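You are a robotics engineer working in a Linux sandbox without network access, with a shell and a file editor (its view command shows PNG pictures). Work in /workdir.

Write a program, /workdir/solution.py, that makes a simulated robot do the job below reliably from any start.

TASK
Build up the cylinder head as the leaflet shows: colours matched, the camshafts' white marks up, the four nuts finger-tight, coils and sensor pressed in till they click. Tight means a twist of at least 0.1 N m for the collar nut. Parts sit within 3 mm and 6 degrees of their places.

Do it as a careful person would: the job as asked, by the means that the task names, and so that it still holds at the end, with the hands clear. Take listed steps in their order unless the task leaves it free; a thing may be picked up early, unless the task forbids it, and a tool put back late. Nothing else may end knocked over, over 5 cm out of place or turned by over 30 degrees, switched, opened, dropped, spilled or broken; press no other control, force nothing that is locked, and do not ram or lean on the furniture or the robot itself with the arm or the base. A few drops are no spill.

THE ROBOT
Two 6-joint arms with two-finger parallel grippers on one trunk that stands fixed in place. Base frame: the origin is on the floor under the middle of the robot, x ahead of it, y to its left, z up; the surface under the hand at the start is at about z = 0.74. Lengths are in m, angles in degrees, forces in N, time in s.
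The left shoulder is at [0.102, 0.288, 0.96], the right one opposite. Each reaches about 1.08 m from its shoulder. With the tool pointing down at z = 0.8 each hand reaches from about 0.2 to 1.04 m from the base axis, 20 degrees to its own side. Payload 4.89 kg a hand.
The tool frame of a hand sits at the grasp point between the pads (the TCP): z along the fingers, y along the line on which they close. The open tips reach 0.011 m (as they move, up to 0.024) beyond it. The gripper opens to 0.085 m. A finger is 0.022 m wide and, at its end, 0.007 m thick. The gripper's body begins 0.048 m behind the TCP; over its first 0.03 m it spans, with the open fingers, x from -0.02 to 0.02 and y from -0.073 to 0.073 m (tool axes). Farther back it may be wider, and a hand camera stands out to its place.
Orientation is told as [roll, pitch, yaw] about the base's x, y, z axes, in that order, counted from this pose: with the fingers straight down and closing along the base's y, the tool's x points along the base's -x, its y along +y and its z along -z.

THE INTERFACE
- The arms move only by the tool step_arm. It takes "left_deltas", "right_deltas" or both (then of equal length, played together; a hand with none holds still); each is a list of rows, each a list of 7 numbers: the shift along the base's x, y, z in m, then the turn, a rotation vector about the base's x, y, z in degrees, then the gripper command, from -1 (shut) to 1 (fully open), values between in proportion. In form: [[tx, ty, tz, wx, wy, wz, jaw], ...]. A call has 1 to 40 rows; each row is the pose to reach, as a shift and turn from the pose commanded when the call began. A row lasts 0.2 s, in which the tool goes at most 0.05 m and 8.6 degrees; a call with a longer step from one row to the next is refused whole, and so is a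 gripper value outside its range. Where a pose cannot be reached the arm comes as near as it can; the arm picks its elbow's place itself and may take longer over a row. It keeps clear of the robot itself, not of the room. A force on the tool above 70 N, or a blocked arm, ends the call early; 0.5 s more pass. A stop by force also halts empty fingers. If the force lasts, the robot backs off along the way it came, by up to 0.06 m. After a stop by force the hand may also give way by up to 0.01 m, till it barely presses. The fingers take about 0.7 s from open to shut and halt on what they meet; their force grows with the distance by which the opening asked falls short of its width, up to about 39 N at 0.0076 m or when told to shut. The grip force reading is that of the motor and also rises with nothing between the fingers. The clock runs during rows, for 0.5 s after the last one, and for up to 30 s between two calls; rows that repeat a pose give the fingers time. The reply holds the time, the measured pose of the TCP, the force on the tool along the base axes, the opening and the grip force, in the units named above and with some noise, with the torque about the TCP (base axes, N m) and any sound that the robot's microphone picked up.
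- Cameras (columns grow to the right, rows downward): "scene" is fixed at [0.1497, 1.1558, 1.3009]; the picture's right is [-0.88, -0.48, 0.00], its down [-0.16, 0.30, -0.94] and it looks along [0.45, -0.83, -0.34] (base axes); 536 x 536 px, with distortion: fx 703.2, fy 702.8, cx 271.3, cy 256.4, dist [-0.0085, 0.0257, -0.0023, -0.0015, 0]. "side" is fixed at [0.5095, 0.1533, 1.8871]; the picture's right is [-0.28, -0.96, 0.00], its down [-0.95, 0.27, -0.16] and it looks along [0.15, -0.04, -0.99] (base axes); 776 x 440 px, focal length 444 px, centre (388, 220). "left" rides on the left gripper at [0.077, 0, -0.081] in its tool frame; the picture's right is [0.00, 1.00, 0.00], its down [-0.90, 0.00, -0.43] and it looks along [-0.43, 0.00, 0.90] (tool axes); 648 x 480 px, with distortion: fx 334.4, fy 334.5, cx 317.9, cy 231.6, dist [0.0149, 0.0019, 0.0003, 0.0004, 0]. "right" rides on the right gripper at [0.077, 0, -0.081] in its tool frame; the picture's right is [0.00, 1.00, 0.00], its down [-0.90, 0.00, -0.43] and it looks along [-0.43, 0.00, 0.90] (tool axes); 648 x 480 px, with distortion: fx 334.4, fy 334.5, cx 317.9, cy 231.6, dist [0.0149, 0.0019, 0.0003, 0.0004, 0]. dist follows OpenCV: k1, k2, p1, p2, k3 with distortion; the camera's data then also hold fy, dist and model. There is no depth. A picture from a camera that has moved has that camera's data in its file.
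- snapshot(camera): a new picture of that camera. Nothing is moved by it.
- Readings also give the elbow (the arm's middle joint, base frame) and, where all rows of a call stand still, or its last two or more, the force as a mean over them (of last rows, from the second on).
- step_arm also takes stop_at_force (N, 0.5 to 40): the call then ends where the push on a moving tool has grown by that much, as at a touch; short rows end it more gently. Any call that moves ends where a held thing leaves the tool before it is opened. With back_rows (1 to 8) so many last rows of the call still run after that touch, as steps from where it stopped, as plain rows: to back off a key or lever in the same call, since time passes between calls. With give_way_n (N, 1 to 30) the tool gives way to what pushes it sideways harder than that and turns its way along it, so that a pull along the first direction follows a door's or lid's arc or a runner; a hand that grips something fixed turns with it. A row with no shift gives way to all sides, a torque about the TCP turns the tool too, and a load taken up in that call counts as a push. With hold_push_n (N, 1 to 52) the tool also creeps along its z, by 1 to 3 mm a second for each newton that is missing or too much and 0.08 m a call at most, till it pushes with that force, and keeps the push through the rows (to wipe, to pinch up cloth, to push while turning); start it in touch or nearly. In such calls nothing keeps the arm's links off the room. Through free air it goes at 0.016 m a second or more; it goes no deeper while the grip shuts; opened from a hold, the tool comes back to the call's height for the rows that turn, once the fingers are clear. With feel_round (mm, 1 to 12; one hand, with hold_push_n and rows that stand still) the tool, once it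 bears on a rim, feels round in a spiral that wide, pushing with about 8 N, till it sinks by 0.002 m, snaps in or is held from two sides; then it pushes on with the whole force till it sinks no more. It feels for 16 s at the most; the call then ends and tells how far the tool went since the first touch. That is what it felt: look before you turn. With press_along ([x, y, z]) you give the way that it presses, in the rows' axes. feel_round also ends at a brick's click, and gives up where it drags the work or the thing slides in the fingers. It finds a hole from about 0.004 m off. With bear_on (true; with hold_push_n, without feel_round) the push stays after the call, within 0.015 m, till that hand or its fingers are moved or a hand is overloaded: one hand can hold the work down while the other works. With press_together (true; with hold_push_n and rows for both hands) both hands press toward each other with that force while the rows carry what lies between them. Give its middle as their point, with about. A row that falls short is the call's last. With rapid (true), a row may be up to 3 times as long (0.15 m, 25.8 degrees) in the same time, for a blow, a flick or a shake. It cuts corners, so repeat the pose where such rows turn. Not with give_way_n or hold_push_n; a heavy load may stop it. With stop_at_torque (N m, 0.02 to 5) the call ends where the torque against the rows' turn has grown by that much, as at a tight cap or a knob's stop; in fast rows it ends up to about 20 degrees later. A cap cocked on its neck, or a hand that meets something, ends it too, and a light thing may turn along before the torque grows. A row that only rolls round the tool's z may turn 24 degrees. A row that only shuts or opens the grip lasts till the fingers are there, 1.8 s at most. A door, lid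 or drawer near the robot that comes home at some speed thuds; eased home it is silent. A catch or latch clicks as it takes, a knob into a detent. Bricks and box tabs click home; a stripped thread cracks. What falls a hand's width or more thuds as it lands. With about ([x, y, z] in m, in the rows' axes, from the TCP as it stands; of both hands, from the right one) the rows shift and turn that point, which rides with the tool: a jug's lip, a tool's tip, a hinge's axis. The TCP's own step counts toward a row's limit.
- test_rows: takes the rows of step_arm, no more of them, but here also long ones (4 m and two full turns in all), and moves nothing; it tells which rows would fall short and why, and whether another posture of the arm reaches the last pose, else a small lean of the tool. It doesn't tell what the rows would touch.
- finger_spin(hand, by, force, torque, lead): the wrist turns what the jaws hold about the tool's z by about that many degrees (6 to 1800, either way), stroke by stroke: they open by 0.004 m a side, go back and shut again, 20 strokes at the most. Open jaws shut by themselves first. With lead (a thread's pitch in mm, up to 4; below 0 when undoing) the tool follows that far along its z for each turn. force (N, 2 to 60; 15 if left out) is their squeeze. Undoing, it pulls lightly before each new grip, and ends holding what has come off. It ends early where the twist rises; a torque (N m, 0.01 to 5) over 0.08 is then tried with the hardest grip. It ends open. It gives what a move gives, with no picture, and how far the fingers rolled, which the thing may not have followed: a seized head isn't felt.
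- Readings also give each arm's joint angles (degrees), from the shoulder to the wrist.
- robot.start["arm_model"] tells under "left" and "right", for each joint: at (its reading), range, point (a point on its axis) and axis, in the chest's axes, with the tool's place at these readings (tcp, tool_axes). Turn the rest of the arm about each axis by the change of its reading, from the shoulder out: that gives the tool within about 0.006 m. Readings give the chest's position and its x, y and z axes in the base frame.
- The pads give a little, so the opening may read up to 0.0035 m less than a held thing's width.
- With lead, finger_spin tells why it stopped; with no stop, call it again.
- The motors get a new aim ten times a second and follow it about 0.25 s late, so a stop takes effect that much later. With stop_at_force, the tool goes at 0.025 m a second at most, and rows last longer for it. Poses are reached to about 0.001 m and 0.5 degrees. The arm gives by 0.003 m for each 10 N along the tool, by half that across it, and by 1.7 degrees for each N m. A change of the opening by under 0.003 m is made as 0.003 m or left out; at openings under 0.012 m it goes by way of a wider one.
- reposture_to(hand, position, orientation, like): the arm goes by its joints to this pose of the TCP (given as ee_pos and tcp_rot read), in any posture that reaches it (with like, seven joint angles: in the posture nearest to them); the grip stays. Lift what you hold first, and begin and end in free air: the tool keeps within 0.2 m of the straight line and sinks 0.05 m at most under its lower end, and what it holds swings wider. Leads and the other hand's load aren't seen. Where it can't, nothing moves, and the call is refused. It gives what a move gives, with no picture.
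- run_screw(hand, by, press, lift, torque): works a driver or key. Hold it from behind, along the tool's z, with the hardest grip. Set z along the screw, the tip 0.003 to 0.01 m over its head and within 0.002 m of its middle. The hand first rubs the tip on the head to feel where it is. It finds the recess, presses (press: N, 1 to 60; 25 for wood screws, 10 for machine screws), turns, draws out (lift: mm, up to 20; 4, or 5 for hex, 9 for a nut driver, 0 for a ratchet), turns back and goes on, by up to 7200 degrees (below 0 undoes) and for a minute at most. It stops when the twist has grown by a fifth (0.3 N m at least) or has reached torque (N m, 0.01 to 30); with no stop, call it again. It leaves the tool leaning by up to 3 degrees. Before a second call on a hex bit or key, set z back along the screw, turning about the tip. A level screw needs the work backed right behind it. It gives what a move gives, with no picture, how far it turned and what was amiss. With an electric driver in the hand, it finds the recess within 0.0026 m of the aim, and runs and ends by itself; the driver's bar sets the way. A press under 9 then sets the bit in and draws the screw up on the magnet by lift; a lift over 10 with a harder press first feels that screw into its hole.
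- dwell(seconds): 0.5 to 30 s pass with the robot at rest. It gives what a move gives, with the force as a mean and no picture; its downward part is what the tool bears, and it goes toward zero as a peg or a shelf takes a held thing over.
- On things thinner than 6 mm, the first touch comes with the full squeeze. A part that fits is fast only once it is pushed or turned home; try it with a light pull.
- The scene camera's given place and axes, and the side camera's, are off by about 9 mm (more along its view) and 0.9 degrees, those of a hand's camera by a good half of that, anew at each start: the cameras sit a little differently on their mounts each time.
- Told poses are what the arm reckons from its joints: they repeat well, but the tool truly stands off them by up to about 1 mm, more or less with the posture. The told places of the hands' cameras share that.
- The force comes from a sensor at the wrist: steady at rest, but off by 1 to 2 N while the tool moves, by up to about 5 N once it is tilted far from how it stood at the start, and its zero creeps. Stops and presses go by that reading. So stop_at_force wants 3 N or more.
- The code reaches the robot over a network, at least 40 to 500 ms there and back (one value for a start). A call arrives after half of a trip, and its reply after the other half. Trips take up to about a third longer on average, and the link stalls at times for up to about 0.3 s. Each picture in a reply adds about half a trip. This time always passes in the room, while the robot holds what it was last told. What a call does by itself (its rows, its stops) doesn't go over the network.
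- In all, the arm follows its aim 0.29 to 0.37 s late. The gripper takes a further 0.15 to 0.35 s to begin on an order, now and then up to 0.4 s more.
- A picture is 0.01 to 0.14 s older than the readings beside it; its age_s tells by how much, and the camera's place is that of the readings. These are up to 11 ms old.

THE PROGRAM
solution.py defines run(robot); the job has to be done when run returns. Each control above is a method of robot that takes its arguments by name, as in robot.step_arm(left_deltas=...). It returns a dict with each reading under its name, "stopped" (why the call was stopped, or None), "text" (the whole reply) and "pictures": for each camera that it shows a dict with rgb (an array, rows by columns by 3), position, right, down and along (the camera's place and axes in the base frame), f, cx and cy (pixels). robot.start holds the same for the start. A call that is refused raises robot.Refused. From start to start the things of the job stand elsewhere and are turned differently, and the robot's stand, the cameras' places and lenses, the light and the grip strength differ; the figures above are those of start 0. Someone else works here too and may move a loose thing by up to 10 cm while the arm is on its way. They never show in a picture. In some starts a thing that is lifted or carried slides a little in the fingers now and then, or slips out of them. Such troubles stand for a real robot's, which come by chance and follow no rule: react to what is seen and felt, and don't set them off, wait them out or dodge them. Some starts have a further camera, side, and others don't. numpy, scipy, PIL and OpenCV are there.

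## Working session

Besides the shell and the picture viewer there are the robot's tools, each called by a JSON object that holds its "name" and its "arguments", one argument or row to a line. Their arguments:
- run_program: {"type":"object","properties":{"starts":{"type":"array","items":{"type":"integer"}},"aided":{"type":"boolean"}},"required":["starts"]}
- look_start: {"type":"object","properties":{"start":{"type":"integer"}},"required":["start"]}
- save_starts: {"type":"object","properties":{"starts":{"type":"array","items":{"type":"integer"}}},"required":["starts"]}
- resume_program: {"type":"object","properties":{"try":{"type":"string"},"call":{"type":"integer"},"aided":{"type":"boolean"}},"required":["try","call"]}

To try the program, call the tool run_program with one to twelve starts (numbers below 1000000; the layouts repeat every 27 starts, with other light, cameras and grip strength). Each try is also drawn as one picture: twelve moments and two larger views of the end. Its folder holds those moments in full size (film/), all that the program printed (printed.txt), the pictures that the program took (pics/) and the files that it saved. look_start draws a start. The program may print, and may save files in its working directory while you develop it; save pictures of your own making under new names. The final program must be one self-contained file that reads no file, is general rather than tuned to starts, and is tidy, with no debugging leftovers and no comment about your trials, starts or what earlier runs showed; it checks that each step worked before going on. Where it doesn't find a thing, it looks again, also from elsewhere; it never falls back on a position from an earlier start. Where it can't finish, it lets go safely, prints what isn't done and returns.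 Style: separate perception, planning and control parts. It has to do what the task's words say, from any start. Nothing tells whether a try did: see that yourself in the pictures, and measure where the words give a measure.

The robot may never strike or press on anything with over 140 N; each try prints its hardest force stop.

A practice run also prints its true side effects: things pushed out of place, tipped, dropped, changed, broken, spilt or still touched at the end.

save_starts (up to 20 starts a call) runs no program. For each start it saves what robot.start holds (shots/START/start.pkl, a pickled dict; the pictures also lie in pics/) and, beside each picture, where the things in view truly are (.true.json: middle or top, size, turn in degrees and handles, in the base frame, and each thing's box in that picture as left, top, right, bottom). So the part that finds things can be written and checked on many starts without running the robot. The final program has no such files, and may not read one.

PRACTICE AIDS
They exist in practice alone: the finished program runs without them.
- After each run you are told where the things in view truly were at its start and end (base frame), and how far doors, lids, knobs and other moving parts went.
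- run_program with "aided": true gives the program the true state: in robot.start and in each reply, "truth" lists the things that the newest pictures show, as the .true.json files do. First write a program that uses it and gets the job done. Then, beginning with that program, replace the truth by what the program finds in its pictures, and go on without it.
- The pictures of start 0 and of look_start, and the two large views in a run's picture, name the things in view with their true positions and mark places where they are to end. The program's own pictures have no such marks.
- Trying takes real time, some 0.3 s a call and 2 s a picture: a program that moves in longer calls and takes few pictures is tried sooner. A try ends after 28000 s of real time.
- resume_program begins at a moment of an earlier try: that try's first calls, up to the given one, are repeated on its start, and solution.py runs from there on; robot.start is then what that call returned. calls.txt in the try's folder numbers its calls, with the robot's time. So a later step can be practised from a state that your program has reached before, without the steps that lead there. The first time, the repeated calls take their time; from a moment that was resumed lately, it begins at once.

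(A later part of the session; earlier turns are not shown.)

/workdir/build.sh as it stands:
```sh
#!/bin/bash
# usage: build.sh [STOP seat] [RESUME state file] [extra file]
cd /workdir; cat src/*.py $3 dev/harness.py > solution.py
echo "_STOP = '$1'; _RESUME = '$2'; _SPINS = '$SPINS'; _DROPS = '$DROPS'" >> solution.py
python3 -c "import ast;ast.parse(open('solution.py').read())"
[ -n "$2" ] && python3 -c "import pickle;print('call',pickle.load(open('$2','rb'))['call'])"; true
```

```bash
cd /workdir && cat src/56_grasps.py src/60_arm.py
```

```text
def grasp(point, pitch, width, cost, lead=0.0, aside=0.0, frame=np.eye(3)):
    """A way to hold a part: the tool's pose in the part's frame, the part's width there and a cost.

    The pads close along the frame's y, and the fingers point along its -z, turned by pitch about y.
    The fingertips reach lead mm beyond the point, and the point lies aside mm off their middle.
    """
    R = frame @ turn(EY, pitch) @ TOOL_DOWN
    return pose(np.array(point) * MM + R @ [-aside * MM, 0, lead * MM - fingertip(width * MM)], R), width * MM, cost


def upright_grasps(width, lows, pitches):
    """Grasps of a round part from above, with the fingertips' lower corners at these heights and costs."""
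    return [grasp((0, 0, low + (11 - abs(aside)) * abs(np.sin(np.radians(pitch)))), pitch, width,
                  cost + (pitch / 22) ** 2, aside=aside)
            for low, cost in lows for pitch in pitches for aside in [np.clip(pitch / 6, -6, 6)]]


def both_ways(angles):
    return sorted({sign * angle for angle in angles for sign in (-1, 1)})


class Handling:
    """How a kind of part is held and fitted.

    spins are the turns about its z that leave it as it is, and skews the angles by which the pads may
    meet it askew. stages are poses in which it may be put down on the way to its seat, the nearest to
    that first. It enters its seat from entry mm above, under a push in N, and is in once it stands
    less than stand mm above. A move that costs more than fair is better made by way of the bench.
    """

    def __init__(self, grasps, spins, stages, entry, stand, fair, skews=(0,), release=6.0, push=6.0):
        holds, widths, costs = zip(*grasps)
        self.holds, self.widths, self.costs = np.array(holds), np.array(widths), np.array(costs)
        self.spins, self.skews = pose(R=turn(EZ, np.array(spins, float))), np.array(skews, float)
        self.stages, self.entry, self.stand = stages, entry * MM, stand * MM
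        self.fair, self.release, self.push = fair, release * MM, push


ALL_ROUND = range(0, 360, 15)
SIDEWAYS = turn(EY, 90)


def tappet_handling(kind, width):
    grasps = upright_grasps(width, [(16.3, 0.0), (8, 0.3)], both_ways([0, 12, 24, 36, 46]))
    grasps += [grasp((0, 0, 17), pitch, width, 2.5, aside=aside) for pitch in both_ways([0, 6]) for aside in (-7, 0, 7)]
    grasps += [grasp((0, 0, 12), pitch, width, 3.0 + 1 / lead, lead) for pitch in both_ways(range(45, 181, 15)) for lead in (1.5, 6)]
    grasps += [grasp((0, 0, 12), 0, 24, 4.0, lead, frame=turn(EX, way)) for way in (-90, 90) for lead in (-4, 4)]
    grasps += [grasp((0, 0, 7.7), 180, width, 3.0)]
    return Handling(grasps, ALL_ROUND, kind.rests, 15, 6, 2.8, both_ways([0, 10, 20]), push=8.0)


def camshaft_handling(kind):
    grasps = [grasp((0, 0, 0), pitch, 18.4, min(abs(roll) / 30, 2) ** 2 + abs(roll) / 300 + (pitch / 14) ** 2 + (8 - lead) / 6, lead,
                    frame=turn(EZ, roll) @ SIDEWAYS @ turn(EZ, flip))
              for roll in both_ways([0, 5, 10, 16, 24, 34, 46, *range(60, 181, 15)]) for flip in (0, 180)
              for pitch in both_ways([0, 5, 15] if abs(roll) < 65 else [0, 10]) for lead in (7, 4.5)]
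    stages = [kind.rests[1] @ pose(R=turn(EZ, roll)) for roll in sorted(both_ways(range(0, 180, 25)), key=abs)]
    return Handling(grasps, [0], stages, 10, 4, 4.0, release=3.5, push=8.0)


def bridge_handling():
    grasps = [grasp((0, along, low + 11 * abs(np.sin(np.radians(pitch)))), pitch, 20,
                    (pitch / 22) ** 2 + abs(along) / 25 + (along / 40) ** 4 + low / 15, frame=turn(EZ, 90))
              for pitch in both_ways([0, 12, 24, 36]) for along in both_ways([0, 22, 45, 60]) for low in (12.3, 8, 4)]
    grasps += [grasp((0, along, 10), pitch, 20, 5 + abs(along) / 25, 3 - abs(pitch) / 15, frame=turn(EY, roll) @ turn(EZ, 90))
               for roll in (0, 90, 180, 270) for pitch in both_ways([0, 20, 40, 50]) for along in both_ways([0, 16, 56])]
    on_end = pose([0, 0, 73 * MM], turn(EX, 90))
    return Handling(grasps, [0, 180], [BRIDGE.rests[0], on_end, *BRIDGE.rests[1:]], STUD_TOP - WALL_TOP, 5, 3.6, both_ways([0, 8, 16, 24, 32]))


def nut_handling():
    grasps = upright_grasps(14.4, [(5, 0.0)], both_ways([0, 2, 4, 6, 12, 24, 36, 46, 56]))
    grasps += [grasp((0, 0, 9), pitch, 14.4, 6.0, lead, 5 * np.sign(pitch)) for pitch in both_ways([68, 80, 92, 104]) for lead in (1, 4)]
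    grasps += [grasp((0, 0, 2), pitch, 17.4, 7.0, lead) for pitch in both_ways(range(90, 181, 15)) for lead in (2, 5)]
    stages = [resting(0), resting(8, 65), resting(11, 55), resting(12, -8), resting(17, -28), resting(14, -90)]
    return Handling(grasps, ALL_ROUND, stages, 9.5, 8.7, 3.0, both_ways([0, 12]), push=4.0)


def stem_handling(kind, width, start, middle, entry, stem, along_stem):
    """For a part that lies on the bench and goes upright into a hole."""
    grasps = [grasp((0, 0, start), pitch, width, (pitch / 40) ** 2) for pitch in both_ways([0, 15, 30, 37, 45, 52])]
    grasps += [grasp((0, 0, middle), pitch, width, 1.0, 5) for pitch in both_ways([65, 78, 90, 102, 115, 128])]
    grasps += [grasp((0, 0, z), pitch, stem, 4.0 + 1 / lead, lead)
               for z in along_stem for pitch in both_ways([65, 90, 115, 135]) for lead in (2, 4)]
    return Handling(grasps, ALL_ROUND, [kind.rests[0], kind.rests[2]], entry, 6, 4.8, both_ways([0, 12, 24]))


HANDLING = {TAPPETS["blue"]: tappet_handling(TAPPETS["blue"], 28), TAPPETS["red"]: tappet_handling(TAPPETS["red"], 25),
            **{kind: camshaft_handling(kind) for kind in CAMSHAFTS.values()}, BRIDGE: bridge_handling(), NUT: nut_handling(),
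            SENSOR: stem_handling(SENSOR, 23.6, 24.5, 29, 20, 14, (6,)), COIL: stem_handling(COIL, 30, 78, 85, 29, 19.5, (12, 28, 45, 62))}


class Move:
    """A planned transfer of a part by one arm. It is taken at a tool pose, and then held at hold in its own frame."""

    def __init__(self, arm, cost, hold, width, take, opening, goal):
        self.arm, self.cost, self.hold, self.width = arm, cost, hold, width
        self.take, self.opening, self.goal = take, opening, goal


def rate(arm, poses, opening, obstacles, rise):
    """The costs of coming down to these tool poses from this much higher; infinite where it can't be done."""
    planner, body = arm.planner, hand_body(round(opening, 3))
    costs = np.full(len(poses), np.inf)
    lean = angle_between(poses[:, :3, 2], -EZ)
    keep = np.flatnonzero((lean < 66) & planner.reaches(poses) & planner.reaches(shifted(poses, rise * EZ), 2 * MM))
    room = np.full(len(poses), 4 * MM)
    for height in np.unique([0.0, 0.008, 0.018, 0.032, 0.05, max(rise, 0.05)]):
        if len(keep):
            path = planner.drawn_in(shifted(poses[keep], height * EZ), 2 * MM)
            room[keep] = np.minimum(room[keep], planner.clearance(path, body, obstacles, 4 * MM))
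            keep = keep[room[keep] > -1.2 * MM]
    joints, spare, _ = arm.kinematics.solve(poses[keep])
    costs[keep] = (lean[keep] / 50 + (1 - room[keep] / (4 * MM)) / 2 + np.maximum(-room[keep], 0) / MM
                   + np.maximum(0.04 - spare, 0) / 0.06
                   + np.abs(joints[:, 5]) / 400 + np.maximum(np.abs(joints[:, 5]) - 150, 0) / 40)
    for T in arm.barred:
        near = np.linalg.norm(poses[:, :3, 3] - T[:3, 3], axis=1) < 0.012
        costs += 1.5 * near * (np.einsum("nij,ij->n", poses[:, :3, :3], T[:3, :3]) > 2.9)
    return costs


class Choices:
    """The cheapest tool pose for each way to hold a part that lies at T, worked out when first asked for."""

    def __init__(self, arm, kind, T, obstacles, taking, seated=False):
        self.arm, self.handling, self.T, self.obstacles = arm, HANDLING[kind], T, obstacles
        self.kind, self.taking, self.seated, self.known = kind, taking, seated, {}
        self.own = moved(kind.solids, T)

    def __getitem__(self, style):
        if style not in self.known:
            self.known[style] = self.taken(style) if self.taking else self.left(style)
        return self.known[style]

    def taken(self, style):
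        handling, width = self.handling, self.handling.widths[style]
        pads = pose((fingertip(width) - 4 * MM) * EZ)
        skews = pads @ pose(R=turn(EX, handling.skews)) @ inverse(pads)
        spins = np.repeat(handling.spins, len(skews), axis=0)
        poses = self.T @ spins @ handling.holds[style] @ np.tile(skews, (len(handling.spins), 1, 1))
        extra = np.tile((handling.skews / 9) ** 2, len(handling.spins))
        options = []
        for gap, cost in ((16 * MM, 0.0), (9 * MM, 0.6), (5 * MM, 2.0)):
            costs = rate(self.arm, poses, width + gap, self.obstacles + self.own, 0.02) + extra + cost
            best = np.argmin(costs)
            options.append((costs[best], self.T @ spins[best], poses[best], width + gap))
            if costs[best] < 1.0 + cost:
                break
        return min(options, key=lambda option: option[0])

    def left(self, style):
        handling, hold = self.handling, self.handling.holds[style]
        poses = self.T @ handling.spins @ hold
        rise = handling.entry + 0.012 if self.seated else 0.02
        costs = rate(self.arm, poses, handling.widths[style] + handling.release, self.obstacles, rise)
        costs += self.seated * (angle_between(poses[:, :3, 2], -EZ) / 50) ** 2
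        if self.seated and self.kind is NUT:
            lean = angle_between(hold[:3, 2], -EZ)
            costs += np.abs(self.arm.kinematics.solve(poses)[0][:, 5]) / 100 + (lean / 4 if lean < 7 else np.inf)
        best = np.argmin(costs)
        return costs[best], self.T @ handling.spins[best]


def cheapest_move(picks, drops, limit=np.inf):
    """The cheapest transfer between two sets of choices of one arm, or None."""
    handling, best = picks.handling, None
    for style in np.argsort(handling.costs, kind="stable"):
        cost = handling.costs[style]
        if cost >= limit:
            break
        if cost + picks.known.get(style, [0])[0] < limit and cost + drops[style][0] < limit \
                and cost + drops[style][0] + picks[style][0] < limit:
            limit = cost + drops[style][0] + picks[style][0]
            _, T, take, opening = picks[style]
            best = Move(picks.arm, limit, handling.holds[style], handling.widths[style], take, opening, drops[style][1])
    return best


def surroundings(scene, arms, arm, *without):
    """What an arm has to keep clear of while the other one is parked."""
    return scene.obstacles(*without) + [solid for other in arms if other is not arm for solid in other.solids(other.parking)]


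def plan_reach(scene, arms, thing, poses, opening, extra=0.0):
    """The arm and the one of these tool poses at a part in the head that suit best; or None."""
    options = [(rate(arm, poses, opening, surroundings(scene, arms, arm, thing), 0.02) + extra + 0.3 * i, arm) for i, arm in enumerate(arms)]
    costs, arm = min(options, key=lambda option: option[0].min())
    return (arm, poses[np.argmin(costs)]) if np.isfinite(costs.min()) else None


def plan_press(scene, arms, thing):
    """The arm and its tool pose with the shut fingertips on top of a part that sits home; or None."""
    top = place(scene.head @ thing.seat.pose, thing.kind.skin[:, 2].max() * EZ)
    turns = orientations((0, 6, 12), 15)
    poses = pose(top - fingertip(0.0) * turns[:, :, 2], turns)
    return plan_reach(scene, arms, thing, poses, 0.0, angle_between(turns[:, :, 2], -EZ) / 4)


def plan_spin(scene, arms, thing):
    """The arm and its tool pose with the open fingers round a nut that stands on its stud; or None."""
    handling = HANDLING[NUT]
    holds = (handling.spins[:, None] @ handling.holds[handling.costs < 0.1]).reshape(-1, 4, 4)
    poses = pose(place(scene.head, thing.seat.pose[:3, 3]) * [1, 1, 0] + thing.pose[2, 3] * EZ) @ holds
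    return plan_reach(scene, arms, thing, poses, 0.024, angle_between(poses[:, :3, 2], -EZ) / 4)


def plan_move(scene, arms, thing, seat):
    """The transfer that brings a part to its seat, or else to a place on the bench from which it gets there better.

    Gives the move and whether it ends at the seat; None if the part can't be taken.
    """
    kind, handling = thing.kind, HANDLING[thing.kind]

    def choices(T, taking, seated=False):
        return {arm: Choices(arm, kind, T, surroundings(scene, arms, arm, thing), taking, seated) for arm in arms}

    def cheapest(sources, targets, limit):
        best = None
        for arm in arms:
            best = cheapest_move(sources[arm], targets[arm], best.cost - 0.3 if best else limit) or best
        return best

    picks, seats = choices(thing.pose, True), choices(scene.head @ seat.pose, False, True)
    direct = cheapest(picks, seats, np.inf)
    if direct and (direct.cost < handling.fair or thing.seat):
        return direct, True
    if not any(np.isfinite(picks[arm][style][0]) for style in range(len(handling.holds)) for arm in arms):
        return None
    best, total = None, direct.cost - 1.0 if direct else np.inf
    for T in stopovers(scene, arms, thing, handling.stages[0]):
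        first = cheapest(picks, choices(T, False), np.inf)
        second = first and cheapest(choices(T, True), seats, total)
        if second and second.cost + first.cost / 5 < total:
            best, total = first, second.cost + first.cost / 5
            if second.cost < handling.fair - 1.0:
                break
    if best or direct:
        return (best, False) if best else (direct, True)
    for stage in handling.stages[1:]:
        for T in stopovers(scene, arms, thing, stage, 2):
            first = cheapest(picks, choices(T, False), np.inf)
            if first:
                return first, False
    return None


def plan_put_down(scene, arms, arm, thing, hold, width):
    """A pose on the bench in which the arm can leave the part as it holds it; or None."""
    handling, obstacles = HANDLING[thing.kind], surroundings(scene, arms, arm, thing)
    for stage in handling.stages:
        for T in stopovers(scene, [arm], thing, stage):
            poses = T @ handling.spins
            costs = rate(arm, poses @ hold, width + handling.release, obstacles, 0.02)
            if np.isfinite(costs.min()):
                return poses[np.argmin(costs)]
    return None


def stopovers(scene, arms, thing, rest, count=5):
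    """Poses on free parts of the bench in which a part may be put down in this rest, the handiest first."""
    kind, spots = thing.kind, scene.free_spots(0.035)
    if not len(spots):
        return
    reach = np.array([np.linalg.norm((spots - arm.kinematics.shoulder)[:, :2], axis=1) for arm in arms])
    solids = scene.solids(thing)
    room = np.min([solid.distance(spots + 0.01 * EZ) for solid in solids], axis=0)
    costs = np.abs(reach.max(0) - 0.6) / 0.15 - np.minimum(room, 0.09) / 0.03 - np.minimum(scene.to_edge(spots), 0.1) / 0.04
    for _ in range(count):
        spot = spots[np.argmin(costs)]
        costs[np.linalg.norm(spots - spot, axis=1) < 0.08] += 10
        for yaw in [0] if abs(rest[2, 2]) > 0.999 and kind is not BRIDGE else range(0, 360, 45):
            T = pose(spot, turn(EZ, yaw)) @ pose(-place(rest, kind.middle) * [1, 1, 0]) @ rest
            points = place(T, kind.skin)
            if min(solid.distance(points).min() for solid in solids) > 0.015 and scene.to_edge(points).min() > 0.02:
                yield T


# ======================================================================================
# CONTROL: one arm with its gripper and camera
# ======================================================================================

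class Trouble(Exception):
    """A step did not work as planned."""


class Arm:
    def __init__(self, robot, side):
        self.robot, self.side = robot, side
        self.kinematics = Kinematics(robot.start, side)
        self.planner = Planner(self.kinematics)
        outward = turn(EZ, 45 * np.sign(self.kinematics.shoulder[1]))
        self.parking = pose(self.kinematics.shoulder + outward @ [0.38, 0, 0.22], outward @ TOOL_DOWN)
        self.offset, self.clicked = np.zeros(3), False
        self.take_in(robot.start)
        self.asked = self.opening
        self.mount = inverse(self.pose) @ camera_frame(robot.start["pictures"][side])
        self.gains = np.ones(3)
        self.load, self.barred = (), []

    def take_in(self, reply, aim=None):
        """Keeps the readings. Rows count from the commanded pose, which is not told: aim is the estimate of it."""
        def reading(name):
            return np.array(reply[f"{self.side}_{name}"], float)
        rotation = Rotation.from_euler("xyz", reading("tcp_rot"), degrees=True).as_matrix()
        self.pose = pose(reading("ee_pos") + self.offset, rotation @ TOOL_DOWN)
        self.force, self.torque = reading("force"), reading("ft_torque")
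        self.opening = float(np.clip(reading("grip_width"), 0.0, FINGER_OPEN))
        self.clicked |= any(sound in str(reply.get("heard")) for sound in ("snap", "click"))
        self.reply = reply  #dev
        if aim is None or not np.less(apart(aim, self.pose), (1.6 * MM, 1.0)).all():
            aim = self.pose
        self.aim = between(aim, self.pose, 0.15)

    def follow(self, poses, opening=None, hold=0, **options):
        """Moves through the poses, one to a row. Gives the reason if the motion was stopped."""
        if opening is not None:
            self.asked = opening
        jaw = float(np.clip(2 * self.asked / FINGER_OPEN - 1, -1, 1))
        poses = np.concatenate([poses, np.repeat(poses[-1:], hold, axis=0)])
        while len(poses):
            turns = turn_vector(poses[:, :3, :3] @ self.aim[:3, :3].T)
            count = min(40, *np.flatnonzero(np.linalg.norm(turns, axis=1) > 165) + 1, len(poses))
            rows = np.column_stack([poses[:, :3, 3] - self.aim[:3, 3], turns, np.full(len(poses), jaw)])
            try:
                reply = self.robot.step_arm(**{f"{self.side}_deltas": rows[:count].tolist()}, **options)
            except self.robot.Refused as refusal:
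                return str(refusal)
            self.take_in(reply, None if reply["stopped"] else poses[count - 1])
            poses = poses[count:]
            if reply["stopped"]:
                return reply["stopped"]
            if len(poses) and not np.less(apart(self.aim, poses[0]), (0.049, 8.5)).all():
                return "the arm fell short"
        return None

    def slide(self, target, step=0.03, **options):
        return self.follow(glide(self.aim, target, step=step), **options)

    def rise(self, height, step=0.015):
        return self.follow(self.planner.drawn_in(glide(self.aim, shifted(self.aim, height * EZ), step=step), 2 * MM))

    def settle(self, target, within=0.35 * MM):
        """Goes to the target, and takes out the level distance that the joints' friction leaves."""
        self.slide(target, hold=1)
        for _ in range(3):
            miss = (target[:3, 3] - self.pose[:3, 3]) * [1, 1, 0]
            if np.linalg.norm(miss) < within or self.follow(shifted(self.aim, 0.6 * miss)[None]):
                break

    def feel_down(self, depth, force, step):
        """Goes straight down by at most this depth, in steps. Tells whether something was met on the way."""
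        drops = np.linspace(0, depth, int(np.ceil(depth / step)) + 1)[1:]
        return bool(self.follow(shifted(np.tile(self.aim, (len(drops), 1, 1)), -drops[:, None] * EZ), stop_at_force=force))

    def press(self, force, rows=3, **options):
        """Pushes straight down with this force."""
        return self.follow(self.aim[None], hold=rows - 1, hold_push_n=force, press_along=[0, 0, -1], **options)

    def spin(self, angle, **options):
        """Turns what the fingers hold, stroke by stroke. Gives how far, and whether the twist stopped it."""
        reply = self.robot.finger_spin(hand=self.side, by=angle, lead=np.sign(angle) * THREAD_PITCH / MM, **options)
        self.take_in(reply)
        self.asked = self.opening
        return reply["fingers rolled"], reply["stopped"]

    def grip(self, opening):
        self.follow(self.aim[None], opening)

    @property
    def wrist(self):
        return self.kinematics.solve(self.pose)[0][5]

    def body(self):
        return hand_body(round(max(self.opening, self.asked), 3), self.load, 3 * MM)

    def solids(self, T):
        """The room that this arm takes up with its tool at T, for the other one to keep out of."""
        points = [self.kinematics.shoulder, *self.kinematics.solve(T)[2], T[:3, 3]]
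        return [bar((a - 0.07 * unit(b - a)) / MM, (b + 0.07 * unit(b - a)) / MM, 100) for a, b in zip(points, points[1:])]

    def look(self):
        view = View(self.robot.snapshot(camera=self.side)["pictures"][self.side])
        view.arm, view.told_tool, view.opening = self, shifted(self.pose, -self.offset), self.opening
        return self.corrected(view)

    def corrected(self, view):
        """A view of this arm's camera, given what is known by now of the camera and the arm."""
        tips, links, _ = hand_solids(view.opening)
        view.tool = shifted(view.told_tool, self.offset)
        view.frame, view.screens = view.tool @ self.mount, moved(tips + links, view.tool)
        view.balance(self.gains)
        return view

    def shift_by(self, offset):
        """Takes into account that the tool truly stands this far off its told place."""
        self.pose, self.aim = shifted(np.array([self.pose, self.aim]), offset - self.offset)
        self.offset = offset
```

```bash
cd /workdir && cat src/70_lookout.py dev/harness.py dev/sum.py dev/pics.py dev/ed.py
```

```text
# ======================================================================================
# CONTROL: getting to know the bench
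# ======================================================================================

BENCH_LEVEL = 0.74
HEAD_SEARCH = [(0.72, -0.05), (0.55, -0.42), (0.55, 0.42), (0.45, -0.1), (0.9, -0.35), (0.9, 0.35), (0.25, -0.6), (0.25, 0.6)]
CALIBRATION_VIEWS = [(-150, 15), (-90, 42), (-30, 20), (25, 45), (85, 15), (145, 35)]


class Lookout:
    """Moves the arms, one at a time, and keeps the scene up to date."""

    def __init__(self, robot):
        self.robot = robot
        self.all_arms = [Arm(robot, side) for side in ("left", "right")]
        self.arms, self.active, self.scene = list(self.all_arms), None, None
        self.unknown = [box((-2000, 2000), (-2000, 2000), (0, BENCH_LEVEL / MM + 275))]

    def obstacles(self, arm, *without):
        others = [solid for other in self.all_arms if other is not arm for solid in other.solids(other.pose)]
        return others + self.unknown + (self.scene.obstacles(*without) if self.scene else [])

    def travel(self, arm, target, *without, opening=None, hold=1, way=None):
        self.use(arm)
        if way is None:
            body = hand_body(round(max(arm.opening, arm.asked, opening or 0.0), 3), arm.load, 3 * MM)
            way = arm.planner.way(arm.aim, target, body, self.obstacles(arm, *without))
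        if way is None:
            arm.barred.append(target)
            arm.rise(0.03)
            raise Trouble("no free way")
        stopped = arm.follow(way, opening, hold)
        if stopped or apart(arm.pose, target)[0] > 4 * MM:
            raise Trouble(f"the {arm.side} arm did not get to its pose ({stopped})")

    def park(self, arm):
        self.active = arm
        self.travel(arm, arm.parking, hold=0)
        self.active = None

    def use(self, arm):
        if self.active not in (arm, None):
            self.park(self.active)
        self.active = arm

    def view_of(self, target, distances, arms=None, opening=None, **wishes):
        """A picture of the target by the arm that sees it best, or None if none can."""
        options = []
        for arm in arms or self.arms:
            found = best_view(arm, target, distances, self.unknown + (self.scene.obstacles() if self.scene else []), **wishes)
            if found:
                far = np.linalg.norm(target - arm.kinematics.shoulder)
                options.append((found[1] + 3 * far + 0.5 * (arm is not self.active), found[0], arm))
        if not options:
            return None
        _, T, arm = min(options, key=lambda option: option[0])
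        self.travel(arm, T, opening=opening)
        return arm.look()

    def find_the_head(self):
        views = []
        for x, y in HEAD_SEARCH:
            views += filter(None, [self.view_of(np.array([x, y, BENCH_LEVEL]), (0.5, 0.46, 0.42), slant=5)])
            fit = views and find_head(views[-1], BENCH_LEVEL + DECK_HEIGHT * MM)
            if fit:
                self.scene = Scene(fit.pose)
                return views
        raise Trouble("the cylinder head was not found")

    def scan(self, views, times, distances=(0.42, 0.46, 0.5)):
        """Adds views until they show each place in the zone this many times."""
        points = zone_points(self.scene.head, 30) + 0.01 * EZ
        local = place(inverse(self.scene.head), points) / MM
        points = points[(np.abs(local[:, 0]) < 500) & (local[:, 1] > -240) & (local[:, 1] < 370)]
        solids = self.scene.solids()
        points = points[np.min([solid.distance(points) for solid in solids], axis=0) > 8 * MM]
        if self.scene.bench is not None:
            points = points[self.scene.to_edge(points) > -0.02]
        distance, hopeless = np.linalg.norm(points[:, None] - points, axis=-1), np.zeros(len(points), bool)
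        for _ in range(14):
            shown = sum(view.shows(points, solids, 20) & (angle_between(view.eye - points, EZ) < 42) for view in views)
            wanted = (shown < times) & ~hopeless
            gains = wanted * (np.exp(-(distance / 0.14) ** 2) @ wanted)
            if gains.max() < 3:
                break
            handy = np.linalg.norm(points - (self.active or self.arms[0]).pose[:3, 3], axis=1)
            best = np.argmax(gains * np.exp(-handy / 0.4))
            hopeless |= distance[best] < 0.05
            views += filter(None, [self.view_of(points[best], distances, slant=5, avoid=[view.eye for view in views if times > 1])])
        return views

    def calibrate_cameras(self):
        """Finds each camera's true place on its hand, and the head's exact pose."""
        heads = {}
        for arm in sorted(self.all_arms, key=lambda arm: arm is not self.active):
            views, found = [], None
            for shift in (0, 25):
                for wrist, slant in CALIBRATION_VIEWS:
                    views += filter(None, [self.view_of(self.scene.head[:3, 3], (0.21, 0.25, 0.3), [arm], slant=slant, wrist=wrist + shift)])
                found = calibrate(views, arm.mount, self.scene.head)
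                if found:
                    arm.mount, heads[arm] = found
                    arm.gains = white_balance([arm.corrected(view) for view in views], heads[arm])
                    break
        if not heads:
            raise Trouble("the cameras could not be calibrated")
        self.arms, poses = list(heads), np.array(list(heads.values()))
        self.scene.head = pose(poses[:, :3, 3].mean(0), Rotation.from_matrix(poses[:, :3, :3]).mean().as_matrix())
        for arm in self.arms:
            arm.shift_by(self.scene.head[:3, 3] - heads[arm][:3, 3])

    def survey(self):
        for arm in self.all_arms:
            self.park(arm)
        views = self.scan(self.find_the_head(), 1)
        self.unknown = moved([box((-2000, 2000), (-2000, 2000), (-500, 55)), box((-2000, 2000), (190, 2000), (-500, 210))], self.scene.head)
        self.calibrate_cameras()
        views = [view.arm.corrected(view) for view in views if view.arm in self.arms]
        self.scene.search(views)
        for times in (2, 3):
            if any(self.scene.missing(kind) for kind in PARTS + [LEAFLET, BLOCK, CRADLE]):
                self.scene.search(self.scan(views, times))
        if not self.scene.missing(LEAFLET):
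            self.unknown = []

    def look_round(self, target, distances, slants, before=(), **wishes):
        """Pictures of the target at these slants, each from another side than those before."""
        views = []
        for slant in slants:
            avoid = [view.eye for view in (*before, *views)]
            views += filter(None, [self.view_of(target, distances, opening=FINGER_OPEN, slant=slant, avoid=avoid, **wishes)])
        return views

    def look_for(self, kind, near):
        """Searches for a lost part, first round where it last was, then farther off, then everywhere."""
        scene, views = self.scene, []
        near = near * [1, 1, 0] + min(near[2], scene.level + 0.045) * EZ
        ring = near + turn(EZ, np.arange(0, 360, 72)) @ [0.17, 0, 0]
        everywhere = zone_points(scene.head, 220) + 0.03 * EZ
        for turn_of_search, centres in enumerate(([near], ring, everywhere, everywhere)):
            if turn_of_search == 0:
                views += self.look_round(near, (0.27, 0.31, 0.35), (8, 32, 32))
            elif turn_of_search == 1:
                views += self.look_round(near, (0.42, 0.46, 0.38), (8, 28, 28), views)
            else:
                self.scan(views, turn_of_search)
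            scene.forget_gone(views)
            for thing in scene.fallen(kind, views, [centre for centre in centres if scene.to_edge(centre) > -0.1])[:2]:
                if self.bears_out(thing, views):
                    return scene.search(views)
        raise Trouble(f"a {kind.name} can't be found")

    def bears_out(self, thing, views):
        """Adds a candidate to the scene if new pictures from close by show it too."""
        log('CANDIDATE', thing.kind.name, thing.middle * 1000, thing.pose[2, :3], round(thing.quality, 2))  #dev
        if thing.quality < 0.36:
            return False
        self.scene.things.append(thing)
        try:
            close = self.look_round(thing.middle, close_range(thing.kind), (15, 38), views[-3:])
        finally:
            self.scene.things.remove(thing)
        views += close
        if not close or not self.scene.track(thing, close, sway=3.0):
            return False
        thing.pose = likeliest(thing.kind, [refit(thing.kind, T, views, self.scene.solids(), 2 * MM, 3.0)
                                            for T in (thing.pose, *thing.kind.mistakable(thing.pose))]).pose
        self.scene.add(thing, views)
        log('FOUND', thing.kind.name, thing.middle * 1000, thing.pose[2, :3], thing.seat and thing.seat.name)  #dev
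        return True


def close_range(kind):
    """The distances from which a part is best looked at."""
    return (0.23, 0.27, 0.32) if kind.radius > 0.07 else (0.19, 0.23, 0.28, 0.33)




# ---- development harness ----
import pickle as _pk, time as _tm, traceback as _tb, os as _os
np.set_printoptions(precision=2, suppress=True, linewidth=220)
_LOG = open('log.txt', 'w'); _REC = []; _T0 = _tm.time(); _NOW = [0.0, 0]
def log(*a): print(f'[{_NOW[1]:3d} {_NOW[0]:6.1f}]', *a, file=_LOG, flush=True)
class _Robot:
    def __init__(s, r): s._r = r; s.start = r.start; s.Refused = r.Refused; s.truth = r.start.get('truth'); s.last = r.start
    def __getattr__(s, name):
        f = getattr(s._r, name)
        def call(**kw):
            try: rep = f(**kw)
            except s.Refused as e:
                _NOW[1] += 1; log('    . REFUSED', name, e); raise
            _NOW[1] += 1; _NOW[0] = rep.get('time_s', _NOW[0]); s.last = rep; s.truth = rep.get('truth') or s.truth
            if name not in ('snapshot', 'test_rows'):
                h = kw.get('hand') or ('left' if 'left_deltas' in kw else 'right' if 'right_deltas' in kw else (_JOB[0].active or _JOB[0].arms[0]).side)
                extra = [l for l in rep['text'].split('\n') if l and not l.startswith(('time_s', 'left_', 'right_', 'chest', 'left joints', 'right joints'))]
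                rows = kw.get(h + '_deltas')
                log('    .', name.replace('step_arm', ''), h[0], len(rows) if rows else '', {k: (np.round(v, 2).tolist()) for k, v in kw.items() if 'deltas' not in k and k != 'hand'} or '', (np.array(rep[h + '_ee_pos']) * 1000).round(1), np.array(rep[h + '_tcp_rot']), 'F', np.array(rep[h + '_force']), 'T', np.array(rep[h + '_ft_torque']), 'w', round(rep[h + '_grip_width'] * 1000, 1), rep[h + '_finger_force'], ' | '.join(extra))
            return rep
        return call
_look = Arm.look
def _look2(self):
    v = _look(self); v.index = len(_REC); j = _JOB[0]
    _REC.append(dict(side=self.side, tool=self.pose, opening=self.opening, mount=self.mount, gains=self.gains, call=_NOW[1], head=j.scene and j.scene.head, hold=j.hold if j.held else None, held=j.held and j.held.kind.name,
                     things=[(t.kind.name, t.pose, t.seat and t.seat.name) for t in j.scene.things if t is not j.held] if j.scene else [], truth=j.robot.truth))
    _pk.dump(_REC, open('rec.pkl', 'wb')); log('    . look', self.side, v.index)
    return v
Arm.look = _look2
_JOB = [None]; _init = Job.__init__; _fill = Job.fill; _survey = Job.survey
_KINDS = {k.name: k for k in PARTS + [LEAFLET, BLOCK, CRADLE]}
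def _init2(self, robot): _JOB[0] = self; _init(self, robot)
def _save(j, name):
    _pk.dump(dict(call=_NOW[1], start=j.robot.start, head=j.scene.head, bench=j.scene.bench, active=j.active and j.active.side, used=[a.side for a in j.arms],
                  things=[(t.kind.name, t.pose, t.seat and t.seat.name) for t in j.scene.things],
                  arms={a.side: dict(mount=a.mount, gains=a.gains, offset=a.offset, asked=a.asked, pose=a.pose, aim=a.aim, opening=a.opening) for a in j.all_arms}), open(f'state_{name}.pkl', 'wb'))
def _fill2(self, seat):
    if self.is_done(seat): return
    _save(self, seat.name.replace(' ', '')); log('#### STATE before', seat.name, 'call', _NOW[1], 'real', round(_tm.time() - _T0))
    if seat.name == globals().get('_STOP'): raise SystemExit('stop')
    if not globals().get('_DROPS'): return _fill(self, seat)
    _LEFT[0] = 1
    try: _fill(self, seat)
    except Trouble as t: log('GAVE UP', t)
def _survey2(self):
    if not globals().get('_RESUME'):
        _survey(self); log('found', {k: k2.count - self.scene.missing(k2) for k, k2 in _KINDS.items() if self.scene.missing(k2)} or 'all', 'head', self.scene.head[:3, 3] * 1000, [a.offset * 1000 for a in self.arms]); return
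    st = _STATE; seats = {s.name: s for s in SEATS}; _NOW[1] = st['call']
    self.scene = Scene(st['head']); self.scene.bench = st['bench']; self.unknown = []
    for k, T, s in st['things']:
        self.scene.things.append(Thing(_KINDS[k], T)); self.scene.things[-1].seat = seats.get(s); self.scene.things[-1].finished = bool(s)
    for a in self.all_arms:
        a.__dict__.update(st['arms'][a.side]); a.aim = st['arms'][a.side].get('aim', a.pose)
        if a.side == st['active']: self.active = a
    self.arms = [a for a in self.all_arms if a.side in st['used']]
_spin = Job.screw_down; _SPUN = [0]; _LEFT = [0]; _RNG = [None]
def _spin2(self, thing):
    _SPUN[0] += 1
    if _SPUN[0] <= int(globals().get('_SPINS') or 4): return _spin(self, thing)
    self.active.spin(150); log('spin skipped'); self.active.grip(0.021); self.active.rise(0.045); thing.finished = True
_travel = Job.travel
def _travel2(self, arm, target, *without, opening=None, hold=1, way=None):
    if way is not None and _LEFT[0] and len(way) > 8:
        _RNG[0] = _RNG[0] or np.random.default_rng(int(self.robot.start['pictures']['left']['rgb'].sum()) + _NOW[1])
        high = (way[:, 2, 3] - way[0, 2, 3] > 0.02) * 4.0 + 1; high[:3] = 0; i = _RNG[0].choice(len(way), p=high / high.sum())
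        if _RNG[0].random() < float(_DROPS) and (self.held.kind.name not in ('blue tappet', 'red tappet') or _RNG[0].random() < 0.5):
            _LEFT[0] = 0; arm.follow(way[:max(i - 3, 1)]); arm.follow(way[max(i - 3, 1):i + 1], arm.opening + 0.007); arm.rise(0.03); arm.grip(0.0)
            log('FORCED DROP', self.held.kind.name, 'at height', round((place(way[i] @ inverse(self.hold), self.held.kind.skin)[:, 2].min() - self.scene.level) * 1000)); raise Trouble('forced')
        _LEFT[0] = 0
    return _travel(self, arm, target, *without, opening=opening, hold=hold, way=way)
Job.travel = _travel2
Job.screw_down = _spin2
Job.__init__, Job.fill, Job.survey = _init2, _fill2, _survey2
_run = run
def run(robot):
    global _STATE
    r = _Robot(robot)
    if globals().get('_RESUME'): _STATE = _pk.load(open(_RESUME, 'rb')); r.start = _STATE['start']
    try: _run(r)
    except BaseException:
        log(_tb.format_exc()); print(_tb.format_exc().strip().split(chr(10))[-1])
    log('real time', round(_tm.time() - _T0), 'cpu', round(_tm.process_time()))
import sys,glob,re
for run in sorted(sum((glob.glob(f'runs/{a}*') for a in sys.argv[1:]),[]),key=lambda r:(r[5:8],int(r.split('start')[1]))):
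    L=open(run+'/log.txt').read().split('\n'); print('=====',run[5:],'layout',int(run.split('start')[1])%27)
    seat=''
    for l in L:
        m=re.search(r'STATE before (.*) call',l)
        if m: seat=m.group(1)
        if '     . ' in l and not re.search(r'left the|slip|thud|heard|REFUSED|fell|crack',l): continue
        if '     . ' in l:
            if 'snap' in l: continue
            print(' ',seat,l[:13],l.split(' | ',0)[0][l.find(' w '):][:170]); continue
        if re.search(r'TROUBLE|DROP|MISSED|SLID|FOUND|CANDID|GAVE|TRUE UP|FELT|Error|Trouble|real time|found|spun|final False|ODD',l): print(' ',seat,l[:150])
# usage: pics.py RUN cols scale idx... : pictures of a run by look index, with known things drawn (suffix d), cropped (idx@x0,y0,x1,y1)
exec(open('dev/common.py').read())
run,cols,sc=glob.glob('runs/'+sys.argv[1])[0],int(sys.argv[2]),float(sys.argv[3]); ims=[]
for a in sys.argv[4:]:
    a,*c=a.split('@'); v=run_views(run,idx=[int(a.rstrip('d'))])[0]
    im=draw(v,[Thing(KINDS[k],T) for k,T,s in v.rec['things']] if a.endswith('d') else [],max(sc,1))
    if c: x0,y0,x1,y1=(int(int(q)*max(sc,1)) for q in c[0].split(',')); im=im[y0:y1,x0:x1]
    im=np.ascontiguousarray(cv2.resize(im,None,fx=min(sc,1),fy=min(sc,1),interpolation=cv2.INTER_AREA)); cv2.putText(im,a,(3,14),0,0.5,(255,255,0)); ims.append(im)
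sheet(ims,cols,'pics/a.png')
def sub(f,a,b,n=1):
    f='/workdir/src/'+f if '/' not in f else f
    s=open(f).read(); assert s.count(a)>=1,(f,a); open(f,'w').write(s.replace(a,b) if n==0 else s.replace(a,b,n))
def cut(f,start,end,new):
    f='/workdir/src/'+f if '/' not in f else f
    s=open(f).read(); i=s.index(start); j=s.index(end,i+1) if end else len(s); open(f,'w').write(s[:i]+new+s[j:])
```

```bash
cd /workdir && cat dev/common.py | head -120 && SPINS=1 DROPS=1 ./build.sh "" ""
```

```text
import pickle,glob,sys,os,time,json
exec(''.join(open(f).read() for f in sorted(glob.glob('/workdir/src/*.py'))))
log=lambda *a:None
np.set_printoptions(precision=2,suppress=True,linewidth=200)
def sheet(ims,cols,out):
    h=max(i.shape[0] for i in ims); w=max(i.shape[1] for i in ims)
    ims=[cv2.copyMakeBorder(np.ascontiguousarray(i),0,h-i.shape[0],0,w-i.shape[1],cv2.BORDER_CONSTANT) for i in ims]
    while len(ims)%cols: ims.append(np.zeros_like(ims[0]))
    cv2.imwrite(out,np.vstack([np.hstack(ims[i:i+cols]) for i in range(0,len(ims),cols)])[...,::-1])
def ortho(view,T,xr,yr,res=0.25,grid=10,gain=1.0):
    xs=np.arange(xr[0],xr[1]+1e-6,res); ys=np.arange(yr[1],yr[0]-1e-6,-res)
    P=np.stack(list(np.meshgrid(xs,ys))+[np.zeros((len(ys),len(xs)))],-1)*MM
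    px=view.project(place(T,P)).astype(np.float32)
    im=np.clip(cv2.remap(view.raw,px,None,cv2.INTER_CUBIC)*gain,0,255).astype(np.uint8)
    if grid:
        o=im.copy()
        for x in np.arange(np.ceil(xr[0]/grid)*grid,xr[1],grid):
            u=int(round((x-xr[0])/res)); cv2.line(o,(u,0),(u,im.shape[0]),(255,255,0),1); cv2.putText(im,f'{x:.0f}',(u+2,10),0,0.35,(0,255,255))
        for y in np.arange(np.ceil(yr[0]/grid)*grid,yr[1],grid):
            v=int(round((yr[1]-y)/res)); cv2.line(o,(0,v),(im.shape[1],v),(255,255,0),1); cv2.putText(im,f'{y:.0f}',(2,v-2),0,0.35,(0,255,255))
        im=cv2.addWeighted(im,0.7,o,0.3,0)
    return im
def overlay(view,items,sc=3,pad=15,crop=True,others=(),gain=1.0):
    im=cv2.resize(np.clip(view.raw*gain,0,255).astype(np.uint8),None,fx=sc,fy=sc,interpolation=cv2.INTER_CUBIC); allp=[]
    for model,T in items:
        m=Match(view,model,T,2,others); px=view.project(place(T,m.points)); e=m.errors(T); allp.append(px)
        for p,ee,w in zip(px,e,m.weights):
            cv2.circle(im,tuple(np.round(((p+0.5)*sc-0.5)*16).astype(int)),16,(0,255,0) if abs(ee)<0.8 and w>0.3 else (255,0,255),-1,cv2.LINE_AA,4)
    if crop and len(np.vstack(allp)):
        a=np.vstack(allp); lo=np.maximum(a.min(0)-pad,0).astype(int)*sc; hi=(a.max(0)+pad).astype(int)*sc
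        im=im[lo[1]:hi[1],lo[0]:hi[0]]
    return im
def fit_dims(views,builder,dims,pose_of,spread,dspread=3.0,reaches=(5,4,3,2,2),others=(),fixed=()):
    names=[k for k in dims if k not in fixed]; dims=dict(dims); x=np.zeros(len(spread)); n=len(x); tot=np.zeros(len(names))
    for reach in reaches:
        M=builder(**dims); T=pose_of(x); data=[]
        for v in views:
            eye=place(inverse(T),v.eye); P=outline_points(M.outlines,eye)[0]
            m=Match(v,M,T,reach,others)
            if not len(m.points): continue
            idx=np.array([np.argmin(np.linalg.norm(P-q,axis=1)) for q in m.points]); J=[]
            for k in names:
                for eps in(1e-4,-1e-4):
                    Q=outline_points(builder(**{**dims,k:dims[k]+eps}).outlines,eye)[0]
                    if len(Q)==len(P): break
                J.append((Q-P)[idx]/eps if len(Q)==len(P) else 0*P[idx])
            data.append((m,np.array(J)))
        def res(y):
            T=pose_of(y[:n])
            return np.concatenate([dot(m.view.project(place(T,m.points+np.tensordot(y[n:],J,1)))-m.edges,m.normals) for m,J in data])
        y,sd=robust_solve(res,np.concatenate([m.weights for m,J in data]),np.r_[spread,[dspread]*len(names)],np.r_[x,np.zeros(len(names))],0.45*reach)
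        x=y[:n]
        for k,dv in zip(names,y[n:]): dims[k]+=dv
    print({k:round(float(v),2) for k,v in dims.items()},'x',x,'px',np.median(np.abs(res(y))).round(2))
    return dims,pose_of(x)
def load0(pattern,run='runs/004_start0'):
    c=pickle.load(open('dev/cal1.pkl','rb')); out=[]
    fing=[box((-12,12),(s*42,s*60),(-60,12)) for s in(-1,1)]
    for f in sorted(glob.glob(f'{run}/{pattern}.pkl')):
        p=pickle.load(open(f,'rb')); F=c['frames'].get(f,camera_frame(p)@c['corr'][p['cam']])
        if f in c['frames']: F=c['H']['left']@inverse(c['H'][p['cam']])@F
        out.append(View(p,F,screens=moved(fing,pose(p['p'],p['R'])))); out[-1].pic=p
    return out,shifted(c['H']['left'],[0,0,0.0005])
def sweep(views,T,xr,yr,zs):
    o=[]
    for z in zs:
        ims=[]
        for v in views:
            g=cv2.cvtColor(ortho(v,T@pose([0,0,z*MM]),xr,yr,0.5,0),cv2.COLOR_RGB2GRAY).astype(np.float32)
            g=np.log(g+10); m=np.hypot(cv2.Sobel(g,-1,1,0),cv2.Sobel(g,-1,0,1)); ims.append(np.minimum(m,0.8))
        o.append(np.mean(np.mean(ims,0)**3))
    return zs[int(np.argmax(o))],np.array(o)
def run_views(run,cal=None,idx=None):
    rec=pickle.load(open(f'{run}/rec.pkl','rb')); files=[f for f in sorted(glob.glob(f'{run}/pics/*.png'),key=lambda f:int(os.path.basename(f).split('_')[0])) if '/000_' not in f]; out=[]
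    for i,(r,f) in enumerate(zip(rec,files)):
        if idx is not None and i not in idx: continue
        p=json.load(open(f[:-4]+'.json')); p['rgb']=cv2.imread(f)[...,::-1].copy()
        mount,gains=(cal[r['side']][0],cal[r['side']][2]) if cal and r['side'] in cal else (r['mount'],r['gains'])
        t,l,_=hand_solids(r['opening']); v=View(p,r['tool']@mount,gains,moved(t+l,r['tool'])); v.tool=r['tool']; v.side=r['side']; v.index=i; v.rec=r; out.append(v)
    return out
def truth(n):
    d={}
    for f in glob.glob(f'/workdir/shots/{n}/pics/*.true.json'):
        for t in json.load(open(f))['things']: d[(t['name'],tuple(t['centre']))]=t
    return list(d.values())
def surveys():
    for run in sorted(glob.glob('runs/00[56]_*'),key=lambda r:int(r.split('start')[1])):
        cal=pickle.load(open(f'{run}/cal.pkl','rb')); n=int(run.split('start')[1])
        H=list(cal.values())[-1][1].copy(); H[:3,3]=np.mean([c[1][:3,3] for c in cal.values()],0)
        yield n,run_views(run,cal),H
def draw(view,things,sc=1):
    im=cv2.resize(view.raw,None,fx=sc,fy=sc,interpolation=cv2.INTER_CUBIC)
    for t in things:
        for s in t.solids:
            P=s.corners()
            if ((P-view.eye)@view.frame[:3,2]).min()<0.03: continue
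            cv2.polylines(im,[cv2.convexHull(np.int32(np.round(((view.project(P)+0.5)*sc-0.5)*16)))],True,(255,255,0),1,cv2.LINE_AA,4)
    return im
KINDS={k.name:k for k in PARTS+[LEAFLET,BLOCK,CRADLE]}
class FakeRobot:
    def __init__(s,n): s.start=pickle.load(open(f'/workdir/shots/{n}/start.pkl','rb'))
def world(n):
    H,things,bench=pickle.load(open('dev/worlds.pkl','rb'))[n]; sc=Scene(H); sc.bench=bench; sc.things=[Thing(KINDS[k],T) for k,T in things]
    r=FakeRobot(n); return sc,[Arm(r,s) for s in('left','right')]
def state(f):
    st=pickle.load(open(f,'rb')); sc=Scene(st['head']); sc.bench=st['bench']; seats={s.name:s for s in SEATS}
    for k,T,s in st['things']: sc.things.append(Thing(KINDS[k],T)); sc.things[-1].seat=seats.get(s)
    class R: start=st['start']
    arms=[Arm(R,s) for s in('left','right')]
    for a in arms: a.__dict__.update(st['arms'][a.side])
    return sc,arms
```

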